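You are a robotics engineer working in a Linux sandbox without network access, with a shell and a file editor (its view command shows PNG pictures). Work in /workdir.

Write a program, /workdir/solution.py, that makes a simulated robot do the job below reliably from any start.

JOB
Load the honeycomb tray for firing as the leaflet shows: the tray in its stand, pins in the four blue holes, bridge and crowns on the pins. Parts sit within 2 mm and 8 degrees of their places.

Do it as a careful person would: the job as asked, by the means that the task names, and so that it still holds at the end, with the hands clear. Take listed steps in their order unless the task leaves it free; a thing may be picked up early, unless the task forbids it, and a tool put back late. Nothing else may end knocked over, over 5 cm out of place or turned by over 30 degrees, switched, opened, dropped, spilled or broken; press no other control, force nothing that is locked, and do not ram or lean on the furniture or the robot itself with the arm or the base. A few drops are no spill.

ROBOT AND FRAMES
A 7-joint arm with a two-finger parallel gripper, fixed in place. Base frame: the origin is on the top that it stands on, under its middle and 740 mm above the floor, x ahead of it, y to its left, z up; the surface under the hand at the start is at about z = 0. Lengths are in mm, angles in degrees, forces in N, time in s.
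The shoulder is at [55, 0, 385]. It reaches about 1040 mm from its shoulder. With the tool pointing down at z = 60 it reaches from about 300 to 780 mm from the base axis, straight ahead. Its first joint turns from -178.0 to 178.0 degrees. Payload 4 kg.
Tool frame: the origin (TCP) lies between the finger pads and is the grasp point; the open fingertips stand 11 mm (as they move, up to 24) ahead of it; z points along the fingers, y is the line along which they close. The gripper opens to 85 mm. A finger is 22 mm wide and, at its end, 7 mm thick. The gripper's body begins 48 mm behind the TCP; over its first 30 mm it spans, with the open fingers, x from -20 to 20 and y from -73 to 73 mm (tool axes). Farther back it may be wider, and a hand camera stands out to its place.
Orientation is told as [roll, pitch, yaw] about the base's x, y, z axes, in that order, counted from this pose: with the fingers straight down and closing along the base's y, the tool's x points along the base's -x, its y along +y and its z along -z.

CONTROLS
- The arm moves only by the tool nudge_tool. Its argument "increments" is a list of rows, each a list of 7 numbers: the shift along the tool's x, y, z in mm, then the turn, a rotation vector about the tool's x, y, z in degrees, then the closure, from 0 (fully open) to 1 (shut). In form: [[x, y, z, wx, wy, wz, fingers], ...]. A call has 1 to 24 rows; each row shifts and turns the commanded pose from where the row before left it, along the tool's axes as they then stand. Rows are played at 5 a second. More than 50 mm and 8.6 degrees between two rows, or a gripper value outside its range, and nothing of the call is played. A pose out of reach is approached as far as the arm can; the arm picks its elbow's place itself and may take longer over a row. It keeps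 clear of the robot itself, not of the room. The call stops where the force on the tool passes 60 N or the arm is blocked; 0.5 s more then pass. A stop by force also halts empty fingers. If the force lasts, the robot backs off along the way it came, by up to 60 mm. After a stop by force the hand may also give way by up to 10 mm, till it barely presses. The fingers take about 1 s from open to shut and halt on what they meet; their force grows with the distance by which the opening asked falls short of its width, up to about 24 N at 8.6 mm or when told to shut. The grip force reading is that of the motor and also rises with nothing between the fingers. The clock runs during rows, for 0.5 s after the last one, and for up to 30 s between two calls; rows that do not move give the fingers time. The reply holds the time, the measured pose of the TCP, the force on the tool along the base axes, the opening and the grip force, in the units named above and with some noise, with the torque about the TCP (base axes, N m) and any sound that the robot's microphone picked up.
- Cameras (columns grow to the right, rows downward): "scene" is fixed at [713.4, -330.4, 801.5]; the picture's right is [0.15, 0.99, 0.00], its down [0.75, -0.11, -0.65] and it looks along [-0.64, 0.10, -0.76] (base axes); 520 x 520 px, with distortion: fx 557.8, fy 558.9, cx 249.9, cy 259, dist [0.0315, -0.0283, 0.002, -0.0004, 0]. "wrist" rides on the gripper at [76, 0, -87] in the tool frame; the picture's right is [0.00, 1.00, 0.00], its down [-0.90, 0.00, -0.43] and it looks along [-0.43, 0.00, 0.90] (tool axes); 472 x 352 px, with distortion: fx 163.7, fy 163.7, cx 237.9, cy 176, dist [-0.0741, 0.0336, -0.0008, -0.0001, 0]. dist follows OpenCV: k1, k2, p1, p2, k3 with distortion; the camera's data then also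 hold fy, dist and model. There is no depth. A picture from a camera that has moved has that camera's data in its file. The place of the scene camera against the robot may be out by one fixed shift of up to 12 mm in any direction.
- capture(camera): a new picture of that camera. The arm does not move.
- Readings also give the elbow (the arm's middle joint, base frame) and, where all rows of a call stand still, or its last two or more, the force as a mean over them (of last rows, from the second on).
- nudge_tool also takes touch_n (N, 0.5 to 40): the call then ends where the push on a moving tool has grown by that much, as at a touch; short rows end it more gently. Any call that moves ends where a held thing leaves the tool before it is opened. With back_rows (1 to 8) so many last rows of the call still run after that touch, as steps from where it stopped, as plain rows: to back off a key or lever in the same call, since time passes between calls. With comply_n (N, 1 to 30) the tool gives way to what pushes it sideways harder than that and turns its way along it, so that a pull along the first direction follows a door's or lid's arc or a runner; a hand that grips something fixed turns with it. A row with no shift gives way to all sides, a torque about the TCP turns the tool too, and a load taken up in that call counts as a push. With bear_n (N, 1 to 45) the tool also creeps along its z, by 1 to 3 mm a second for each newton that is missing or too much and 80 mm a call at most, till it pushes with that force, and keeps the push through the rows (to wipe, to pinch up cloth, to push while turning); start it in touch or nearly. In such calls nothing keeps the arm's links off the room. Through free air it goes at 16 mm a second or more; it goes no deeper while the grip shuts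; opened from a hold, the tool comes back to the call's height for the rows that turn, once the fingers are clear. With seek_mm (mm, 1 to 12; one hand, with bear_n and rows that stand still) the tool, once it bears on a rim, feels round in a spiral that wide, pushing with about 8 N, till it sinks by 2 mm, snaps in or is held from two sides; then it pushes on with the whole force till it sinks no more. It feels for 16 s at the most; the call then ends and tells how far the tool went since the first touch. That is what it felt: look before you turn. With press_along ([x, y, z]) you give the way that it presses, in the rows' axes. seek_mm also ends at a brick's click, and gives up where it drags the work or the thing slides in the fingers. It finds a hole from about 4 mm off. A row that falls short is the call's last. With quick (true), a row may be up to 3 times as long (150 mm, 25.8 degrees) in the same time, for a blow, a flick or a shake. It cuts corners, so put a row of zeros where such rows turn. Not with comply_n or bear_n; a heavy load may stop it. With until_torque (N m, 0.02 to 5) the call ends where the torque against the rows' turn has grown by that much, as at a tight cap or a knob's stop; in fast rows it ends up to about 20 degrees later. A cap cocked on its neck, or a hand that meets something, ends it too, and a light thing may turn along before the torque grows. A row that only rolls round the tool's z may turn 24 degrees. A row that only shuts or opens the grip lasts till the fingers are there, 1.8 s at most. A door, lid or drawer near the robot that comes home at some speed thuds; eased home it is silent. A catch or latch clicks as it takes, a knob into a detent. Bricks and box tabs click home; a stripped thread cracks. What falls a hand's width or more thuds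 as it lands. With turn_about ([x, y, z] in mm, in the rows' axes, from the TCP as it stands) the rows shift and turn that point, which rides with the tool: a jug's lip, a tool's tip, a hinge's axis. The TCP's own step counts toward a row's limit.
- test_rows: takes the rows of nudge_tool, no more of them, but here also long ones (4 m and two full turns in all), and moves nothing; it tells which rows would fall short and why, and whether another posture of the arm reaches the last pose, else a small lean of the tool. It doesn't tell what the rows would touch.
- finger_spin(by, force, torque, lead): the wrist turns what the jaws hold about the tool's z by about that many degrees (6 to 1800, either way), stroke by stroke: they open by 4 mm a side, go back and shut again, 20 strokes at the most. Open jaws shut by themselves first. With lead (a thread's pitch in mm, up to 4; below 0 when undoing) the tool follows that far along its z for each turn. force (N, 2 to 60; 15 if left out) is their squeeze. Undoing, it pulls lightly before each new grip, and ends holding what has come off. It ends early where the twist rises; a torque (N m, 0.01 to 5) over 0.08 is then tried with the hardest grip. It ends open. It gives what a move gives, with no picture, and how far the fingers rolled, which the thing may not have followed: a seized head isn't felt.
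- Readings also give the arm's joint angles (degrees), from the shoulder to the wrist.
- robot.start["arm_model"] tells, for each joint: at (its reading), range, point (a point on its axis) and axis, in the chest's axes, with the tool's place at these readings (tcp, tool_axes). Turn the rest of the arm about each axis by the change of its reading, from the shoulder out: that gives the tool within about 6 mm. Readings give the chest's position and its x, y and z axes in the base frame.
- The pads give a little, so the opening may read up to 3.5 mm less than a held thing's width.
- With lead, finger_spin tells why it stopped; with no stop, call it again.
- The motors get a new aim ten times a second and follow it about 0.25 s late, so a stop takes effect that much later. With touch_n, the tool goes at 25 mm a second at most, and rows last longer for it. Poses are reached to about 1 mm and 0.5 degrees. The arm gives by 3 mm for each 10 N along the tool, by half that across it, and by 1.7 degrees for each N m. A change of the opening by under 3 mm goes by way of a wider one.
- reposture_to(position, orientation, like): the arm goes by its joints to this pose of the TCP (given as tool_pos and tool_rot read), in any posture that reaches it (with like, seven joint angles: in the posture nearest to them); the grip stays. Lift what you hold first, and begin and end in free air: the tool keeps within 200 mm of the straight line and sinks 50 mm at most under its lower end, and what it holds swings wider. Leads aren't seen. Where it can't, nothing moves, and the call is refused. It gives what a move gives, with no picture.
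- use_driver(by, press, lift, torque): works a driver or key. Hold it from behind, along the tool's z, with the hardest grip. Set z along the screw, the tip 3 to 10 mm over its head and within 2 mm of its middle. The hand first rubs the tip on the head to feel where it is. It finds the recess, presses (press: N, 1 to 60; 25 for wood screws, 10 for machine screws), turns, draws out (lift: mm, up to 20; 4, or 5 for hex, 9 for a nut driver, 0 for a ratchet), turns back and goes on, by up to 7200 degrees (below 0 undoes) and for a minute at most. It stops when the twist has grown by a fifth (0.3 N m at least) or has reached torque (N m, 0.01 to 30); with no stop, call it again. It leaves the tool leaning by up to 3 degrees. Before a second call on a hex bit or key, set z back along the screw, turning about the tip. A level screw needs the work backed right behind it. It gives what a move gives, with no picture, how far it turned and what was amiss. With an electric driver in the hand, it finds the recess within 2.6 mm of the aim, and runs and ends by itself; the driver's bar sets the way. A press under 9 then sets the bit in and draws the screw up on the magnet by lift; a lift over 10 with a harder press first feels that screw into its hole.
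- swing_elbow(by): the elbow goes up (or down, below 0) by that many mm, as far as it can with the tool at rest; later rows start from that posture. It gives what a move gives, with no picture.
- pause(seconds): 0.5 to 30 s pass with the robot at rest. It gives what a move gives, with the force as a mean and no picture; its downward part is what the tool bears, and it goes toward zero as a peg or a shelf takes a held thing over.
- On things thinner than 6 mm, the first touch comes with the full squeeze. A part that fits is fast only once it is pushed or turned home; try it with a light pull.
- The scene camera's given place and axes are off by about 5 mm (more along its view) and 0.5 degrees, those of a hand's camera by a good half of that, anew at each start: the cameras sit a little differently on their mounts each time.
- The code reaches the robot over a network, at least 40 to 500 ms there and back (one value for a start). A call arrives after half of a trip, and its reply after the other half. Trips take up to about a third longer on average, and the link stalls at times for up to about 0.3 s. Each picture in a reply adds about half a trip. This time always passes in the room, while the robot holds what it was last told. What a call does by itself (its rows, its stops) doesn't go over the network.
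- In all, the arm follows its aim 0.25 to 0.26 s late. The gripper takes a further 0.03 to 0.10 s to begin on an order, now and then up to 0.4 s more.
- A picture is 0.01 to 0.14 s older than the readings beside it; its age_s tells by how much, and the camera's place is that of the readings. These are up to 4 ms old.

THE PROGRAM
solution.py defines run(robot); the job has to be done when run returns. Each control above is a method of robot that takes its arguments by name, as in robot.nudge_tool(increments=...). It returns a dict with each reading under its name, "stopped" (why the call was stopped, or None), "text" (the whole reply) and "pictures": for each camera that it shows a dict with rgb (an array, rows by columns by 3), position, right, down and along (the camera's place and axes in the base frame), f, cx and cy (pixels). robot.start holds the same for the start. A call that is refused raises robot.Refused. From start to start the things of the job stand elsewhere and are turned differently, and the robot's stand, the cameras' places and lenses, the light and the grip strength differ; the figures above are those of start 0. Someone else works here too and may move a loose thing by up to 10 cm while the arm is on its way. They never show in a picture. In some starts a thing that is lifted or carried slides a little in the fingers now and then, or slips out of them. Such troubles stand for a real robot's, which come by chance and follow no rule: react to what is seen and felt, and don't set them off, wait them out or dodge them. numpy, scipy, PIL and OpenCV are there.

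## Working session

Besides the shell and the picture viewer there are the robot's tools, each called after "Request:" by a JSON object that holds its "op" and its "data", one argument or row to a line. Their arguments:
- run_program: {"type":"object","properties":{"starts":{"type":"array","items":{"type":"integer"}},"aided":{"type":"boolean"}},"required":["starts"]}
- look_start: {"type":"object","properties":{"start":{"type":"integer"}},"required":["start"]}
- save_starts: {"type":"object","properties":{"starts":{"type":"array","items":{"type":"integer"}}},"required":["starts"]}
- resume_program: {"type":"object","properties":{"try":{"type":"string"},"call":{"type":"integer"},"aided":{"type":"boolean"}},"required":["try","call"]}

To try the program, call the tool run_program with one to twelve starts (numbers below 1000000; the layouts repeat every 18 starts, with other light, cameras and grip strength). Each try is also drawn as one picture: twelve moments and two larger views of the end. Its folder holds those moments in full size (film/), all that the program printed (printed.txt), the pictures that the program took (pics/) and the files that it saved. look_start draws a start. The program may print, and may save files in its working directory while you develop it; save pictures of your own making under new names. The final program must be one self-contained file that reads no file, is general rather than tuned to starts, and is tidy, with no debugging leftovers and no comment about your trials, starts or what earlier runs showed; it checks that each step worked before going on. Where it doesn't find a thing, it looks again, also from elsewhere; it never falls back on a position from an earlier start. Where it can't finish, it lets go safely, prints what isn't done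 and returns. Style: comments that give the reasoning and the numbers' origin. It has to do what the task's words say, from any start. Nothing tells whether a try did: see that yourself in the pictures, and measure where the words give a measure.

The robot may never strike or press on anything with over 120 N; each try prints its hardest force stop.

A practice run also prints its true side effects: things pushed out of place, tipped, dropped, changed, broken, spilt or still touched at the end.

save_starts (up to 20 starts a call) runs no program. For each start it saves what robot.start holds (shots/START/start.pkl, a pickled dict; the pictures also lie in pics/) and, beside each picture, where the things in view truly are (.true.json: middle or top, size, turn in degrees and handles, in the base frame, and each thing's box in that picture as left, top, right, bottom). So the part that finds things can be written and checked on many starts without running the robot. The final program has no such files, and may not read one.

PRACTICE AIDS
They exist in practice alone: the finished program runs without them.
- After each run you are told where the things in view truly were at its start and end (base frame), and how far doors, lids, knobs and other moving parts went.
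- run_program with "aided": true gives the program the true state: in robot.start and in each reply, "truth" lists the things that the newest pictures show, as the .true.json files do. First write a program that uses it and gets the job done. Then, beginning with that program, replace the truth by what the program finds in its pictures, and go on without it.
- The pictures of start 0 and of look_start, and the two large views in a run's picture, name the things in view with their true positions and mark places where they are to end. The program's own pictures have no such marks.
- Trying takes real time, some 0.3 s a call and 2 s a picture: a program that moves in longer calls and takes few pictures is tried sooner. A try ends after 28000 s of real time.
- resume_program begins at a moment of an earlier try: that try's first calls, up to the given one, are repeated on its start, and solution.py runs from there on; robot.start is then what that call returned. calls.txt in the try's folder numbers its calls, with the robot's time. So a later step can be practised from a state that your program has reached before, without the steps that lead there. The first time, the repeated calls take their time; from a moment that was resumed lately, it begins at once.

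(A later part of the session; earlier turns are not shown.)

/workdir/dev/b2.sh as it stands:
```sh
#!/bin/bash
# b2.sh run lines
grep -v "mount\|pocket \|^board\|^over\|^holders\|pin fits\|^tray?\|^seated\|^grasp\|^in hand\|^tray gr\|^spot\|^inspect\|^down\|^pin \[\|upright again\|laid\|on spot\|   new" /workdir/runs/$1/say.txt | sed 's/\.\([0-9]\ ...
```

```bash
cd /workdir && sed -n 391,764p dev/p3.py
```

```text
            hand.shift(UP, 1.0)

    def pick(self, point, aim, axes, width, squeeze, offset=0.0, slack=1.2, early=2.5):
        """Grips with the fingertips, at this offset from their middle, at the aim, and lifts. Gives
        the part's point in the tool's frame, where the fingers have centred it between them."""
        hand = self.hand
        hand.open(width + 8)
        self.reach(fingertip(width, offset), aim, axes, early)
        hand.take(width, squeeze, slack)
        in_hand = self.tool.inner(point)
        say("gripped", hand.width, hand.state["finger_force"], in_hand, hand.state["contact_force"], [(t["yaw"], t["tilt"]) for t in hand.state.get("truth") or [] if np.linalg.norm((point - t["centre"])[:2]) < 3])  #DBG
        hand.lift(CARRY)
        return in_hand * [1, 0, 1]

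    def put(self, in_hand, target, axes, depth):
        """Lowers the held point through the target, where it enters, by about 'depth', and lets go.
        Stopped at the entry, it has missed by a hair or has slid down in the fingers. The first
        touch often nudges the loose pin or tray into line; if not, feeling round finds the way."""
        hand = self.hand
        goal = target - axes @ in_hand
        self.travel(goal, axes)
        hand.settle(in_hand, target, axes, 0.8)
        if hand.lower(goal[2] + 3, 3.0):
            hand.rise(hand.pos[2] + 3)
        hand.settle(in_hand, target, axes, 0.45)
        say("over", self.tool.outer(in_hand) - target)  #DBG
        for _ in range(2):
            hand.lower(goal[2] - depth - 3)
            say("down", self.tool.outer(in_hand) - target, hand.state["contact_force"], hand.width)  #DBG
            if hand.pos[2] < goal[2] - depth + 2:
                break
        else:
            hand.play([STILL] * 3, bear_n=4, seek_mm=2.5, press_along=[float(v) for v in hand.axes.T @ -UP])
            say("seek", self.tool.outer(in_hand) - target, hand.state["contact_force"])  #DBG
        hand.open(hand.width + 7)

    def lay(self, in_hand, point, axes):
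        """Sets the held part down on the board, with its point over this one."""
        hand = self.hand
        goal = point - axes @ in_hand
        self.travel(goal, axes)
        if not hand.lower(goal[2] + 12, 5.0):
            hand.lower(goal[2] - 12)
        say("   laid", self.tool.outer(in_hand) - point, hand.state["contact_force"])  #DBG
        hand.shift(UP, 1.0)
        hand.open(hand.width + 8)

    def let_go(self):
        """Sets down whatever the fingers hold, opens them and rises clear."""
        hand = self.hand
        if hand.holding:
            with contextlib.suppress(Retry):
                hand.lower(0.0, 3.0)
        hand.open(hand.width + 8)
        hand.rise(CARRY)

    # ------------------------------------------------------------ parts that have fallen

    def look_at_strip(self, along):
        """Always with the same opening, so that the fingers' shadows stay the same."""
        self.hand.rise(CARRY)
        self.hand.open(20.0)
        return self.look(self.seat.pos + along * heading(self.board.yaw), CLOSE + 10, self.board.yaw)

    def floor_at(self, point):
        """The height to which the fingers may go down round a part at this place. Seen from over
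        the board, a pin that lies beside it can seem to be up to 2 mm inside its edge."""
        posts = [tooth.pos for tooth in self.holders[CROWN] + self.holders[BRIDGE]]
        if abs(self.tray.inner(point)[:2]).max() < POCKET_HALF + 2:
            return self.tray.pos[2]
        if np.linalg.norm((point - self.seat.pos)[:2]) < STAND_RADIUS:
            return POCKET_FLOOR
        if any(np.linalg.norm((point - post)[:2]) < 5 for post in posts):
            return POST_FLOOR
        return BOARD_TOP if self.off_board(point) < -2 else 0.0

    def find_fallen(self, kind):
        """The greatest novelty on the board and the table round it, or None. A part amounts to 20 or
        more on the board but only 8 on the pale table, and the gap by an emptied holder to as much
        as 20; so the right outline counts fourfold. Each earlier try at a place halves its claim."""
        found = []
        for along, before in self.before.items():
            view = self.look_at_strip(along)
            eye = view.camera.pos
            middle = self.seat.pos + along * heading(self.board.yaw)
            plane = Frame.level([*middle[:2], BOARD_TOP + 4], self.board.yaw)
            for amount, part in find_new(before, view, plane, (76.0, 230.0)):
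                outlines = find_on_board(view, Frame.level(part.pos), 24.0, kind)
                amount *= 4 if any(np.linalg.norm(other.pos - part.pos) < 6 for other in outlines) else 1
                # Along its line of sight, it lies on the first thing that the line meets.
                for floor in (self.tray.pos[2], POCKET_FLOOR, BOARD_TOP, 0.0):
                    pos = eye + (part.pos - eye) * (eye[2] - floor - 4) / (eye[2] - plane.pos[2])
                    if self.floor_at(pos) >= floor:
                        break
                if amount > 6: say("   new", along, amount, BF.inner(pos), part.yaw)  #DBG
                if amount > 5 and abs(plane.inner(pos)[0]) < 58 and self.is_in_sight(view, pos):
                    found.append((amount / 2 ** self.tries_at(pos), Frame(pos, part.axes)))
        return max(found, key=lambda pair: pair[0], default=(0, None))[1]

    def tries_at(self, point):
        return sum(np.linalg.norm((point - other)[:2]) < 4 for other in self.handled)

    def clear_spot(self):
        """The place on the board with the most room for a hand that lies nearly flat, its fingers
        along the frame's x. Lying flat, the hand turns only half as far before the last joint stops."""
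        def room(spot):
            poses = [(spot.outer([-30, 0, height]), tool_axes(spot.yaw + 180, lean))
                     for height in (15, CARRY) for lean in (0, -50, -FLAT)]
            under = spot.outer([[back, 0, 0] for back in range(-240, 1, 30)])
            return min(self.gap(under, BOARD_TOP), 90 - abs(self.hand.twist(*poses[0])),
                       *(self.margin(*pose) for pose in poses))

        points = self.board.outer(grid(np.subtract(BOARD_HALF, 25), 25.0)).reshape(-1, 3)
        return max((Frame.level(point, self.board.yaw + 180 + yaw) for point in points for yaw in range(-90, 91, 15)),
                   key=room)

    def sweep(self, part, kind):
        """With shut fingers, pushes a part about 25 mm from a place too tight for a grasp: along the lane
        that has room for the fingers and leads it farthest into the open."""
        hand, floor, push = self.hand, self.floor_at(part.pos), 30.0
        body = part.outer(np.outer(np.linspace(-0.5, 0.5, 7), [kind.length - kind.width, 0, 0]))

        def plan(way, turned, side):
            lane = Frame.level([*part.pos[:2], floor + 1], self.board.yaw + way).moved([0, side, 0])
            deep, wide = (FINGER_THICK, FINGER_HALF) if turned % 180 else (FINGER_HALF, FINGER_THICK)
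            x, y, _ = lane.inner(body).T
            start = lane.moved([x[abs(y) < wide + kind.width / 2].min() - kind.width / 2 - 2 - deep, 0, 0])
            axes = tool_axes(lane.yaw + turned)
            room = min(self.gap(start.outer(grid((deep + push / 2, wide), 1.0) + [push / 2, 0, 0]), floor),
                       *(self.margin(start.outer([x, 0, 24]), axes, 0.0) for x in (0, push)), 2)
            end = body + push * heading(lane.yaw)
            gain = min(self.gap(end, floor), self.leaflet_gap(end).min(), 20)
            return room + 0.1 * gain - 0.05 * abs(side), start, axes

        _, start, axes = max((plan(*choice) for choice in itertools.product(
            range(0, 360, 30), (0, 90, 180, 270), range(-8, 9, 2))), key=lambda option: option[0])
        say("sweep", BF.inner(start.pos), start.yaw - 135, split_axes(axes)[0] - 135, _)  #DBG
        hand.open(0.0)
        self.reach(fingertip(0.0), start.pos, axes, 3.0)
        hand.shift(push * heading(start.yaw), 2.0, touch_n=4)

    def bring(self, part, kind, spot, swing):
        """Takes a part from where it lies, by the grasp with the most room round the fingers, and
        lays it on the spot, turned by 'swing'."""
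        floor = self.floor_at(part.pos)
        point = np.array([*part.pos[:2], floor])

        def span(angle):
            return kind.width if angle % 180 == 0 and kind is not CROWN else kind.length

        def room(angle, offset, lean):
            axes, side = tool_axes(part.yaw + angle, lean), span(angle) / 2 + 4
            fingers = np.array([[x - offset, y, 0] for x in np.linspace(-FINGER_HALF, FINGER_HALF, 5)
                                for y in (-side - FINGER_THICK, -side, side, side + FINGER_THICK)])
            margin = min(self.margin(place - pose @ fingertip(2 * side, offset), pose, 2 * side)
                         for place, pose in ((point, axes), (spot.pos, turn(UP * swing) @ axes)))
            # The margin has about 4 mm to spare, which the gap has not.
            return min(self.gap(point + fingers @ axes.T, floor), margin / 2 + 2, 4)

        def cost(angle, offset, lean):
            askew = kind is not CROWN and angle % 90 != 0       # the closing fingers will turn the part
            return 0.1 * abs(offset) + 0.05 * lean + 0.1 * span(angle) + 1.5 * askew

        # A leaning hand, needed close to the robot, reaches the floor with one corner only.
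        holds = [(0, 0), (-4, 0), (4, 0), (-9, 0), (9, 0), (8, 8), (8, 16), (8, 24)]
        grasps = [(angle, *hold) for angle in range(0, 360, 30) for hold in holds]
        angle, offset, lean = max(grasps, key=lambda grasp: room(*grasp) - cost(*grasp))
        say("bring", BF.inner(point), angle, offset, lean, room(angle, offset, lean), "swing", swing)  #DBG
        # Where a grasp has no room or has failed, sweeping and grasping are tried in turn.
        tight = (room(angle, offset, lean) < 0) != self.tries_at(point) % 2 and floor != POST_FLOOR
        self.handled.append(point)
        if tight and np.linalg.norm((point - spot.pos)[:2]) > 25:
            self.sweep(part, kind)
            raise Retry(f"the fingers had no room round a fallen {kind.name}")
        axes, width = tool_axes(part.yaw + angle, lean), span(angle)
        in_hand = self.pick(point, point - UP * 1.5, axes, width, width, offset, slack=width - 2, early=18.0)
        self.lay(in_hand, spot.pos, turn(UP * swing) @ axes)

    def pick_flat(self, end, way, back, width):
        """Grips a part that lies on the board with its lower end at this point, pointing this way.
        The hand comes from behind, nearly flat, and only a corner of the fingers reaches the
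        board, 'back' from that end. Raising the hand then stands the part up."""
        hand = self.hand
        corner = np.array([*(end - back * heading(way))[:2], BOARD_TOP - 2])
        above, upright, flat = corner + UP * (CARRY + 30), tool_axes(way + 180), tool_axes(way + 180, -FLAT)
        # At a lean of about 20 degrees the wrist is straight, and may flip. It does not if the
        # hand leans through that in the arm's own plane.
        leant_in = turn(35 * heading(hand.easy_yaw(above) + 90)) @ upright
        self.travel(above, upright)
        try:
            hand.move((above, leant_in), (above, flat))
            return self.pick(end, corner, flat, width, 9, -FINGER_HALF, slack=2.0, early=4.5)
        except Retry:
            self.let_go()
            raise
        finally:
            hand.move((above, leant_in), (above, upright))
            say("   upright again", hand.state["joint angles"])  #DBG

    def recover(self, kind, part):
        """Brings a fallen part to the clear spot and turns it there until it can be loaded: a tooth
        upright, a pin with its foot pointing along the spot's x. Gives its frame."""
        spot = self.clear_spot()
        say("spot", BF.inner(spot.pos), spot.yaw, self.hand.twist(spot.pos, tool_axes(spot.yaw + 180)))  #DBG
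        if np.linalg.norm((part.pos - spot.pos)[:2]) > 12:
            self.bring(part, kind, spot, 0.0)
        # A tooth on its cusps takes two quarter turns, each perhaps after a swing; allow twice that.
        for _ in range(9):
            view = self.look(spot.pos, CLOSE - 45, spot.yaw + 180)
            parts = find_on_board(view, spot.moved(UP * min(kind.width, TOOTH_HIGH) / 2), 36.0, kind)
            if not parts:
                # A pin that has come out of a wrong hole may have stayed upright.
                tops = find_pin_tops(view, spot.moved(UP * PIN.length), 18.0) if kind is PIN else []
                if tops:
                    return Frame.level(tops[0])
                raise Retry(f"the {kind.name} is not on the spot where it was laid")
            part = min(parts, key=lambda part: np.linalg.norm(part.pos - spot.pos))
            way = pin_way(view, part) if kind is PIN else tooth_way(view, part, kind, spot.yaw)
            say("on spot", spot.inner(part.pos), part.yaw, way, [(t["yaw"], t["tilt"]) for t in CALLS[-1][2].get("truth") or [] if np.linalg.norm(part.pos - t["centre"]) < 6])  #DBG
            if way is None:
                return part
            swing = wrap(spot.yaw - way)
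            if abs(swing) > 15 or np.linalg.norm(part.pos - spot.pos) > 12:
                self.bring(part, kind, spot, swing)
            elif kind is PIN:
                return Frame.level(part.pos, way)
            else:
                # Gripped 1.5 mm from its rim, the tooth is held by its upright walls. At a lean of
                # 8 degrees the fingers' other corner is then only 2 mm below the rim.
                width = kind.length if kind is BRIDGE else TOOTH_HIGH
                in_hand = self.pick_flat(part.pos + TOOTH_HIGH / 2 * heading(way), way, 1.5, width)
                self.lay(in_hand, spot.pos, tool_axes(way + 180, 8))
        raise Retry(f"the {kind.name} could not be stood up")

    # ------------------------------------------------------------ pins and teeth

    def inspect(self):
        """Looks at the tray from above and notes what it still lacks. Unless the picture shows one
        more step done, a second one from another side may add to it."""
        filled, expected = np.zeros(len(BLUE_HOLES)), len(self.missing) - 1
        view = first = self.look_at_strip(0)
        sighting = Sighting(view, self.tray)
        if not sighting.good:
            self.seated = False
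            raise Retry("the tray is no longer where it was")
        self.tray = Frame.level([*sighting.tray.pos[:2], self.tray.pos[2]], sighting.tray.yaw)
        for again in (True, False):
            filled = np.maximum(filled, [2 if has_tooth(view, self.tray, hole) else has_pin(view, self.tray, hole)
                                         for hole in BLUE_HOLES])
            missing = [(kind, holes) for kind, holes in LOADS if filled[holes].min() < (1 if kind is PIN else 2)]
            if len(missing) <= expected or not filled.any():
                break
            if again:
                view = self.look(self.tray.pos, CLOSE + 10, self.board.yaw - 60)
        say("inspect", filled, self.seat.inner(self.tray.pos), wrap(self.tray.yaw - self.seat.yaw), sighting.miss)  #DBG
        if len(missing) <= expected:
            self.before[0] = first
        self.missing = missing

    def fetch(self, kind):
        """The next part of this kind, seen anew from straight above: in its holder, or on the board.
        Parts are taken in the holders' order, so one that is neither there nor loaded has fallen.
        A tooth that has been handled may have turned on its post, and counts as fallen too."""
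        holders = self.holders[kind]
        number = sum(k is kind for k, _ in LOADS) - sum(k is kind for k, _ in self.missing)
        teeth = []
        if number < len(holders):
            holder = holders[number]
            view, plane = self.look(holder.pos, CLOSE, self.board.yaw), Frame.level(holder.pos)
            if kind is PIN:
                seen = [Frame.level(top) for top in find_pin_tops(view, plane, 12.0)]
            else:
                seen = teeth = find_on_board(view, plane, 26.0, kind)
            for part in seen:
                say(kind.name, BF.inner(part.pos), part.pos - holder.pos, wrap(part.yaw - holder.yaw, 180))  #DBG
                if np.linalg.norm(part.pos - holder.pos) < 2.5 and (kind is PIN or not self.tries_at(part.pos)):
                    self.handled.append(part.pos)
                    return part if kind is BRIDGE else Frame.level(part.pos, self.board.yaw)
        fallen = teeth[0] if teeth else self.find_fallen(kind)
        if fallen:
            print(f"Fetching a fallen {kind.name}.")
            return self.recover(kind, fallen)
        del holders[number:number + 1]
        self.find_holders()
        raise Retry(f"a {kind.name} was not found")

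    def load_pin(self, hole):
        pin = self.fetch(PIN)
        target, yaw = self.tray.outer(hole), self.easy(self.tray)
        if pin.pos[2] > PIN.length:
            # Upright. Fingertips 2 mm above the shoulder: on its straight part, clear of socket and tray.
            axes = tool_axes(yaw)
            foot = self.pick(pin.pos - UP * PIN.length, pin.pos - UP * (PIN_STANDS - 2), axes, PIN.width, 9)
            return self.put(foot, target, axes, PIN_FOOT)
        # The outline's middle lies 0.7 mm toward the thicker end. Held 12 mm from the foot, the pin
        # is 4.5 mm in its hole when the fingers' other corner meets the tray, and sinks the rest.
        foot = self.pick_flat(pin.outer([PIN.length / 2 + 0.7, 0, 0]), pin.yaw, 12.0, PIN.width)
        fingers = np.array([[x, y, 0] for x in range(-6, 25, 5) for y in (-13, -6, 6, 13)])
        choices = [tool_axes(yaw + change, 90 - FLAT) for change in (0, 45, -45, 90, -90)]
        axes = max(choices, key=lambda axes: min(self.margin(target + UP * 35, axes), 4,
                                                 self.gap(target + fingers @ axes.T, target[2])))
        self.put(foot, target, axes, 4.5)

    def load_tooth(self, kind, holes):
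        """Across the row a tooth is wider than its post, so it is gripped that way. Only the lower
        half of a tooth has upright walls: the fingertips go 3 mm below them, or down to the board."""
        tooth = self.fetch(kind)
        in_holder = tooth.pos[2] > TOOTH_RIM
        rim = np.array([*tooth.pos[:2], TOOTH_RIM if in_holder else BOARD_TOP])
        width, slack, skew, row = CROWN.length, 1.2, 0.0, self.tray
        if kind is CROWN and in_holder:
            # On its flats, for on its points it can swivel.
            skew = CROWN_FLATS
        elif kind is CROWN:
            # A fallen crown's outline gives its yaw only to 20 degrees, but closing on its narrow
            # sides, which are 3 degrees askew, turns it to within 5.
            width, slack, skew, row = CROWN.width, 0.6, 3.0, self.tray.moved(rotation=UP * 90)
        yaw = self.easy(tooth) - skew
        # Close to the robot the arm cannot fold enough for an upright hand, so it leans as little as needed.
        lean = next((lean for lean in range(0, 20, 2) if self.margin(rim + UP * 20, tool_axes(yaw, lean)) > -5), 20)
        in_hand = self.pick(rim, rim - UP * 3, tool_axes(yaw, lean), width, 6, slack=slack,
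                            early=2.5 if in_holder else 5.0)
        target = self.tray.outer(holes.mean(0) + UP * PIN_STANDS)
        self.put(in_hand, target, tool_axes(self.easy(row) - skew, lean), TOOTH_SINKS)

    # ------------------------------------------------------------ the whole

    def step(self):
        """Does the first thing that is still to do; True if the tray is seen to be complete."""
        if not self.board:
            self.find_board()
        if not self.seated:
            self.load_tray()
        self.inspect()
        if not self.missing:
            return True
        kind, holes = self.missing[0]
        if kind is PIN:
            self.load_pin(BLUE_HOLES[holes[0]])
        else:
            self.load_tooth(kind, BLUE_HOLES[holes])
        return False

    def run(self):
        """Steps on until all is done, or until so many steps in a row have brought no progress."""
        fewest, tries, reason = len(LOADS) + 1, 0, "a part does not stay in its place"
        while tries < TRIES:
            try:
                if self.step():
                    return
            except (Retry, self.robot.Refused) as error:
                say("RETRY", error, self.hand.pos, BF.inner(self.hand.pos))  #DBG
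                print(f"A step failed: {error}.")
                reason = error
                self.let_go()
            left = len(self.missing) + (not self.seated)
            tries, fewest = (0, left) if left < fewest else (tries + 1, fewest)
        raise Trouble(reason)


def run(robot):
    robot = Spy(robot)  #DBG
    job = Job(robot)
    try:
        job.run()
    except (Trouble, Retry, robot.Refused) as error:
        left = ([] if job.seated else ["tray"]) + [kind.name for kind, _ in job.missing]
        print(f"Stopped: {error}. Not in place: {', '.join(left)}.")
    except Exception as e:  #DBG
        import traceback; say(traceback.format_exc()); print("EXC", repr(e))  #DBG
    with contextlib.suppress(Retry, robot.Refused):
        job.let_go()
        job.hand.rise(2 * CARRY)
    pickle.dump(LOG, open("log.pkl", "wb")); pickle.dump(CALLS, open("calls.pkl", "wb"))  #DBG
```

```bash
cd /workdir && bash dev/b2.sh 040_start141 200 | tail -n +78 | head -60; cat runs/040_start141/printed.txt | tail -40
```

```text
   floor at [-156.0 -40.1 6.0] [-0.3 -0.1 0.5]
RETRY the fingers closed to 0.0 mm instead of 4.8 mm [283.8 -404.1 31.3] [-156.2 -40.0 31.3]
A step failed: dropped.
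Fetching a fallen pin.
A step failed: it slipped out of the fingers.
Fetching a fallen pin.
A step failed: dropped.
Fetching a fallen pin.
A step failed: the fingers closed to 0.0 mm instead of 4.8 mm.
Fetching a fallen pin.
A step failed: dropped.
Fetching a fallen pin.
A step failed: it slipped out of the fingers.
Fetching a fallen pin.
A step failed: the fingers closed to 0.0 mm instead of 25.0 mm.
Fetching a fallen pin.
A step failed: it slipped out of the fingers.
Fetching a fallen pin.
A step failed: the fingers had no room round a fallen pin.
Fetching a fallen pin.
A step failed: it slipped out of the fingers.
Fetching a fallen pin.
A step failed: it slipped out of the fingers.
Fetching a fallen pin.
A step failed: the fingers closed to 0.0 mm instead of 4.8 mm.
Fetching a fallen pin.
A step failed: the fingers closed to 0.0 mm instead of 4.8 mm.
Stopped: the fingers closed to 0.0 mm instead of 4.8 mm. Not in place: pin, pin, bridge, crown, crown.
```

```bash
cd /workdir && bash dev/b2.sh 040_start130 200 | grep -v elbow | head -100; cat dev/b2.sh
```

```text
leaflet [[45.4 149.7 -6.0] 145.5]
  ! 20  out of reach, approached as far as the arm can: row 1
  ! 30  out of reach, approached as far as the arm can: row 1
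tray down [0.3 -0.0 2.4] [-0.4 0.1 1.3]
  ! 48  out of reach, approached as far as the arm can: row 1
gripped 4.7 34.3 [-0.4 -0.1 32.6] [-0.6 0.2 0.3] [[-45.0 0]]
FORCED DROP other [-174.2 86.1 45.0]
      is [-169.0 98.2 3.0] leaflet [-217.3 -8.9 3.0] -25.0 90
RETRY dropped [206.8 -506.1 94.4] [-173.8 86.4 94.4]
bring [-168.1 97.5 0.0] 180 0 0 1.3 swing 0.0
   floor at [-167.9 97.1 1.8] [-0.3 -0.6 -0.5]
RETRY the fingers closed to 0.2 mm instead of 4.8 mm [195.7 -510.3 28.4] [-169.0 97.3 28.4]
bring [-168.8 96.5 0.0] 180 0 0 1.6 swing 0.0
sweep [-148.6 92.5 1.0] -180.2 -270.2 3.0
RETRY the fingers had no room round a fallen pin [206.6 -513.2 24.9] [-178.7 91.6 24.9]
bring [-194.8 97.8 0.0] 180 -9 0 2.4 swing 0.0
   floor at [-194.5 97.3 0.2] [-0.1 0.1 0.6]
gripped 5.3 34.4 [-9.3 0.2 25.1] [-0.7 0.2 -0.5] [[-44.0 90]]
bring [-136.4 -36.8 6.0] 0 0 0 4 swing 28.9
   floor at [-136.2 -37.1 6.4] [-0.8 0.2 1.3]
gripped 4.9 33.9 [-0.3 0.1 25.3] [0.2 0.2 0.3] [[-44.0 90]]
gripped 5.1 34.4 [-4.9 -0.1 34.0] [0.7 -0.9 1.0] []
gripped 4.6 33.6 [-0.2 0.5 33.4] [-0.2 -0.2 -1.0] [[-45.0 0]]
FORCED DROP other [-169.1 86.1 45.0]
      is [-166.1 95.4 3.0] leaflet [-215.0 -12.1 3.0] 85.0 90
RETRY dropped [204.2 -502.0 95.2] [-169.1 85.4 95.2]
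bring [-167.3 94.7 0.0] 0 8 24 1.4 swing 0.0
   floor at [-166.6 94.9 1.3] [0.7 0.4 1.2]
gripped 4.9 34.3 [9.3 -0.0 26.0] [-0.1 0.1 -0.6] [[85.0 90]]
bring [-136.9 -37.6 6.0] 0 0 0 4 swing 79.7
   floor at [-137.2 -37.6 6.2] [-0.3 0.2 0.9]
gripped 4.8 33.9 [-0.0 -0.3 25.3] [-1.2 -0.2 -0.7] [[85.0 90]]
RETRY it slipped out of the fingers [268.8 -392.2 95.1] [-137.1 -37.9 95.1]
bring [-133.7 -37.0 6.0] 0 0 0 4 swing -103.7
   floor at [-133.6 -37.0 6.0] [0.0 0.0 0.1]
gripped 5.3 34.0 [0.1 0.3 25.3] [-0.7 0.4 -0.1] [[-93.0 90]]
   floor at [-138.4 -36.8 6.1] [0.6 0.1 0.5]
gripped 5.1 34.0 [-5.7 0.5 34.3] [0.7 0.1 1.1] []
gripped 4.7 34.1 [-0.4 -0.7 32.9] [-0.7 0.5 -0.5] [[-45.0 1]]
FORCED wrong hole
RETRY dropped [137.0 -299.4 59.9] [21.6 -10.3 59.9]
RETRY a pin was not found [188.2 -363.6 95.4] [-59.9 -1.1 95.4]
gripped 4.8 33.6 [-0.6 -0.3 33.1] [-0.1 0.5 -0.3] [[-45.0 0]]
  ! 407 stopped in row 4: the held thing left the tool
RETRY it slipped out of the fingers [249.5 -475.5 95.4] [-182.4 34.6 95.4]
gripped 4.7 33.8 [0.3 -0.2 32.7] [-0.3 0.0 -0.2] [[-49.0 0]]
  ! 429  the tool went since the first touch: [-2.2, 0.4, 0.1]
seek [-2.1 -1.1 8.2] [0.4 0.0 3.7]
RETRY a pin was not found [188.7 -363.2 95.9] [-60.0 -1.7 95.9]
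RETRY a pin was not found [188.3 -363.4 95.8] [-59.8 -1.3 95.8]
RETRY a pin was not found [187.4 -362.9 94.8] [-58.9 -1.0 94.8]
RETRY a pin was not found [187.9 -363.2 94.0] [-59.4 -1.2 94.0]
RETRY a pin was not found [187.9 -363.5 96.2] [-59.6 -0.9 96.2]
RETRY a pin was not found [189.0 -363.1 95.7] [-60.1 -2.0 95.7]
RETRY a pin was not found [187.8 -364.3 95.4] [-60.1 -0.3 95.4]
RETRY a pin was not found [187.9 -363.9 94.8] [-59.9 -0.7 94.8]
RETRY a pin was not found [187.2 -364.3 94.5] [-59.7 0.0 94.5]
#!/bin/bash
# b2.sh run lines
grep -v "mount\|pocket \|^board\|^over\|^holders\|pin fits\|^tray?\|^seated\|^grasp\|^in hand\|^tray gr\|^spot\|^inspect\|^down\|^pin \[\|upright again\|laid\|on spot\|   new" /workdir/runs/$1/say.txt | sed 's/\.\([0-9]\)[0-9]/.\1/g' | cut -c1-115 | head -${2:-50}
```

```bash
cd /workdir && tail -60 runs/040_start141/say.txt | cut -c1-200; cat dev/t_m.py; ls runs/040_start141
```

```text
spot [-137.26 -38.76 6.00] -104.65 -42.79
bring [-150.91 88.45 0.00] 0 -9 0 3.93 swing 0.00
   floor at [-151.18 88.37 0.21] [-0.10 0.30 0.60]
gripped 4.70 37.60 [-9.31 0.32 25.15] [-0.30 -0.60 0.00] [[167.00 90]]
RETRY it slipped out of the fingers [187.50 -500.70 94.50] [-156.41 96.31 94.50]
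inspect [1.00 1.00 0.00 0.00] [-0.12 0.62 0.00] -0.21 0.10
   new -105 57.52 [-141.83 88.71 4.00] 96.14
spot [-137.26 -38.76 6.00] -104.65 -42.79
bring [-141.83 88.71 0.00] 300 -4 0 3.53 swing 0.00
   floor at [-141.93 89.35 -0.52] [0.40 0.50 0.40]
RETRY the fingers closed to 0.0 mm instead of 25.0 mm [179.00 -488.30 24.30] [-141.63 93.55 24.30]
inspect [1.00 1.00 0.00 0.00] [-0.30 0.31 0.00] -0.25 0.14
   new -105 81.10 [-143.25 124.74 4.00] 166.75
spot [-137.26 -38.76 6.00] -104.65 -42.79
bring [-143.25 124.74 0.00] 0 8 16 4 swing 0.00
   floor at [-143.19 125.36 1.16] [0.90 -0.10 0.90]
gripped 4.30 37.00 [8.99 -0.45 26.44] [0.00 -0.90 1.10] [[-103.00 90]]
RETRY it slipped out of the fingers [156.30 -512.20 30.90] [-142.48 126.50 30.90]
inspect [1.00 1.00 0.00 0.00] [-0.13 0.19 0.00] -0.27 0.12
   new -105 84.00 [-144.84 126.71 4.00] 166.78
spot [-137.26 -38.76 6.00] -104.65 -42.79
bring [-144.84 126.71 0.00] 0 8 24 4 swing 0.00
sweep [-169.86 126.56 1.00] 0.35 -269.65 4.00
RETRY the fingers had no room round a fallen pin [154.60 -510.00 23.90] [-139.72 126.15 23.90]
inspect [1.00 1.00 0.00 0.00] [0.23 0.41 0.00] -0.35 0.12
   new -105 74.82 [-118.10 129.53 4.00] 46.47
spot [-137.26 -38.76 6.00] -104.65 -42.79
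bring [-118.10 129.53 0.00] 180 0 0 4 swing 0.00
   floor at [-117.69 128.88 0.34] [0.30 0.70 0.70]
gripped 4.70 38.40 [-0.60 0.47 25.30] [0.60 -1.00 -0.20] [[137.00 90]]
   laid [-1.31 0.64 -0.30] [-0.80 0.00 0.70]
   pin fits [0.98 0.92]
on spot [-0.23 -0.85 2.40] -133.31 -133.31 [[137.00 90]]
bring [-136.42 -38.53 6.00] 0 0 0 4 swing 28.66
   floor at [-136.69 -38.31 6.24] [-0.40 0.90 0.80]
  ! 512 stopped in row 1: the held thing left the tool
RETRY it slipped out of the fingers [270.00 -392.30 34.80] [-138.10 -38.68 34.80]
inspect [1.00 1.00 0.00 0.00] [0.23 0.30 0.00] -0.36 0.11
   new -105 123.00 [-134.84 -39.66 10.00] 46.65
spot [-137.26 -38.76 6.00] -104.65 -42.79
   pin fits [0.98 0.93]
on spot [-1.02 -2.42 2.40] -133.02 -133.02 [[137.00 90]]
bring [-134.66 -38.42 6.00] 0 0 0 4 swing 28.37
   floor at [-134.54 -38.65 6.34] [0.20 -0.30 0.30]
gripped 4.30 37.90 [-0.25 0.20 25.40] [0.40 0.90 0.90] [[137.00 90]]
RETRY it slipped out of the fingers [267.30 -390.20 32.60] [-134.70 -38.25 32.60]
inspect [1.00 1.00 0.00 0.00] [0.18 0.68 0.00] -0.34 0.12
   new -105 121.56 [-151.74 -40.14 10.00] 47.58
   new -210 125.82 [-151.61 -40.49 10.00] 46.14
spot [-137.26 -38.76 6.00] -104.65 -42.79
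bring [-151.74 -40.14 6.00] 0 0 0 4 swing 0.00
   floor at [-152.00 -40.52 6.04] [0.10 0.10 1.10]
RETRY the fingers closed to 0.0 mm instead of 4.8 mm [282.20 -402.30 34.40] [-153.80 -40.23 34.40]
inspect [1.00 1.00 0.00 0.00] [0.00 0.28 0.00] -0.23 0.10
   new -105 131.91 [-156.06 -39.48 10.00] 48.39
   new -210 115.86 [-155.34 -39.35 10.00] 46.81
spot [-137.26 -38.76 6.00] -104.65 -42.79
bring [-156.06 -39.48 6.00] 0 0 0 4 swing 0.00
   floor at [-156.05 -40.16 6.04] [-0.30 -0.10 0.50]
RETRY the fingers closed to 0.0 mm instead of 4.8 mm [283.80 -404.10 31.30] [-156.20 -40.09 31.30]
import glob,json,sys
from PIL import Image, ImageDraw
run,a,b=sys.argv[1],int(sys.argv[2]),int(sys.argv[3])
fs=[f for f in sorted(glob.glob(f'/workdir/runs/{run}/pics/*_wrist.png')) if a<=int(f.split('/')[-1][:3])<=b]
W=Image.new('RGB',(6*240,((len(fs)+5)//6)*240))
for i,f in enumerate(fs):
    im=Image.open(f).crop((128,20,348,240)).resize((240,240),Image.BICUBIC).point(lambda v:min(255,int(v*1.3)))
    ImageDraw.Draw(im).text((3,3),f.split('/')[-1][:3]+' '+str([round(v) for v in json.load(open(f[:-3]+'json'))['position']]),fill=(255,255,0))
    W.paste(im,(i%6*240,i//6*240))
W.save('/tmp/m.png')
calls.pkl
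calls.txt
film
film.png
log.pkl
pics
printed.txt
say.txt
solution.py
```

```bash
cd /workdir && grep -n "" runs/040_start130/say.txt | sed -n '/FORCED wrong/,$p' | head -70 | cut -c1-200
```

```text
110:FORCED wrong hole
111:over [0.26 0.25 2.55]
112:down [0.26 0.85 -7.85] [0.20 -0.30 0.60] 4.70
113:RETRY dropped [137.00 -299.40 59.90] [21.64 -10.32 59.90]
114:inspect [1.00 1.00 0.00 0.00] [0.23 -0.18 0.00] -0.14 0.10
115:holders [pin [[-85.81 34.75 32.00] [-117.86 34.86 32.00] [-181.29 34.81 32.00]]] [crown [[90.25 34.94 18.50] [130.67 34.86 18.50]]] [bridge [[110.46 -25.47 18.50]]]
116:RETRY a pin was not found [188.20 -363.60 95.40] [-59.96 -1.13 95.40]
117:inspect [1.00 1.00 0.00 0.00] [0.42 -0.08 0.00] -0.09 0.16
118:pin [-181.59 34.46 32.00] [0.46 0.04 -0.00] 0.00
119:gripped 4.80 33.60 [-0.63 -0.37 33.10] [-0.10 0.50 -0.30] [[-45.00 0]]
120:  ! 407 stopped in row 4: the held thing left the tool
121:RETRY it slipped out of the fingers [249.50 -475.50 95.40] [-182.43 34.65 95.40]
122:inspect [1.00 1.00 0.00 0.00] [0.35 -0.09 0.00] -0.13 0.13
123:pin [-181.54 34.00 32.00] [0.75 0.40 -0.00] 0.00
124:gripped 4.70 33.80 [0.38 -0.25 32.70] [-0.30 0.00 -0.20] [[-49.00 0]]
125:over [-0.03 -0.20 11.53]
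126:down [0.17 -1.10 8.43] [0.20 -0.40 0.80] 4.70
127:down [0.07 -1.30 8.43] [-0.30 -0.20 1.30] 4.70
128:  ! 429  the tool went since the first touch: [-2.2, 0.4, 0.1]
129:seek [-2.14 -1.16 8.23] [0.40 0.00 3.70]
130:inspect [1.00 1.00 1.00 0.00] [0.44 0.51 0.00] 0.25 0.15
131:holders [pin [[-85.81 34.75 32.00] [-117.86 34.86 32.00] [-181.29 34.81 32.00]]] [crown [[90.25 34.94 18.50] [130.67 34.86 18.50]]] [bridge [[110.46 -25.47 18.50]]]
132:RETRY a pin was not found [188.70 -363.20 95.90] [-60.03 -1.77 95.90]
133:inspect [1.00 1.00 1.00 0.00] [0.26 0.79 0.00] 0.26 0.13
134:holders [pin [[-85.81 34.75 32.00] [-117.86 34.86 32.00] [-181.29 34.81 32.00]]] [crown [[90.25 34.94 18.50] [130.67 34.86 18.50]]] [bridge [[110.46 -25.47 18.50]]]
135:RETRY a pin was not found [188.30 -363.40 95.80] [-59.89 -1.34 95.80]
136:inspect [1.00 1.00 1.00 0.00] [0.18 0.50 0.00] 0.28 0.15
137:holders [pin [[-85.81 34.75 32.00] [-117.86 34.86 32.00] [-181.29 34.81 32.00]]] [crown [[90.25 34.94 18.50] [130.67 34.86 18.50]]] [bridge [[110.46 -25.47 18.50]]]
138:RETRY a pin was not found [187.40 -362.90 94.80] [-58.90 -1.06 94.80]
139:inspect [1.00 1.00 1.00 0.00] [0.01 0.57 0.00] 0.28 0.13
140:holders [pin [[-85.81 34.75 32.00] [-117.86 34.86 32.00] [-181.29 34.81 32.00]]] [crown [[90.25 34.94 18.50] [130.67 34.86 18.50]]] [bridge [[110.46 -25.47 18.50]]]
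141:RETRY a pin was not found [187.90 -363.20 94.00] [-59.47 -1.20 94.00]
142:inspect [1.00 1.00 1.00 0.00] [0.14 0.38 0.00] 0.27 0.11
143:holders [pin [[-85.81 34.75 32.00] [-117.86 34.86 32.00] [-181.29 34.81 32.00]]] [crown [[90.25 34.94 18.50] [130.67 34.86 18.50]]] [bridge [[110.46 -25.47 18.50]]]
144:RETRY a pin was not found [187.90 -363.50 96.20] [-59.68 -0.99 96.20]
145:inspect [1.00 1.00 1.00 0.00] [0.11 0.33 0.00] 0.23 0.15
146:holders [pin [[-85.81 34.75 32.00] [-117.86 34.86 32.00] [-181.29 34.81 32.00]]] [crown [[90.25 34.94 18.50] [130.67 34.86 18.50]]] [bridge [[110.46 -25.47 18.50]]]
147:RETRY a pin was not found [189.00 -363.10 95.70] [-60.17 -2.05 95.70]
148:inspect [1.00 1.00 1.00 0.00] [0.26 0.41 0.00] 0.24 0.13
149:holders [pin [[-85.81 34.75 32.00] [-117.86 34.86 32.00] [-181.29 34.81 32.00]]] [crown [[90.25 34.94 18.50] [130.67 34.86 18.50]]] [bridge [[110.46 -25.47 18.50]]]
150:RETRY a pin was not found [187.80 -364.30 95.40] [-60.17 -0.35 95.40]
151:inspect [1.00 1.00 1.00 0.00] [0.22 0.51 0.00] 0.20 0.16
152:holders [pin [[-85.81 34.75 32.00] [-117.86 34.86 32.00] [-181.29 34.81 32.00]]] [crown [[90.25 34.94 18.50] [130.67 34.86 18.50]]] [bridge [[110.46 -25.47 18.50]]]
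153:RETRY a pin was not found [187.90 -363.90 94.80] [-59.96 -0.71 94.80]
154:inspect [1.00 1.00 1.00 0.00] [-0.04 0.63 0.00] 0.13 0.13
155:holders [pin [[-85.81 34.75 32.00] [-117.86 34.86 32.00] [-181.29 34.81 32.00]]] [crown [[90.25 34.94 18.50] [130.67 34.86 18.50]]] [bridge [[110.46 -25.47 18.50]]]
156:RETRY a pin was not found [187.20 -364.30 94.50] [-59.75 0.07 94.50]
```

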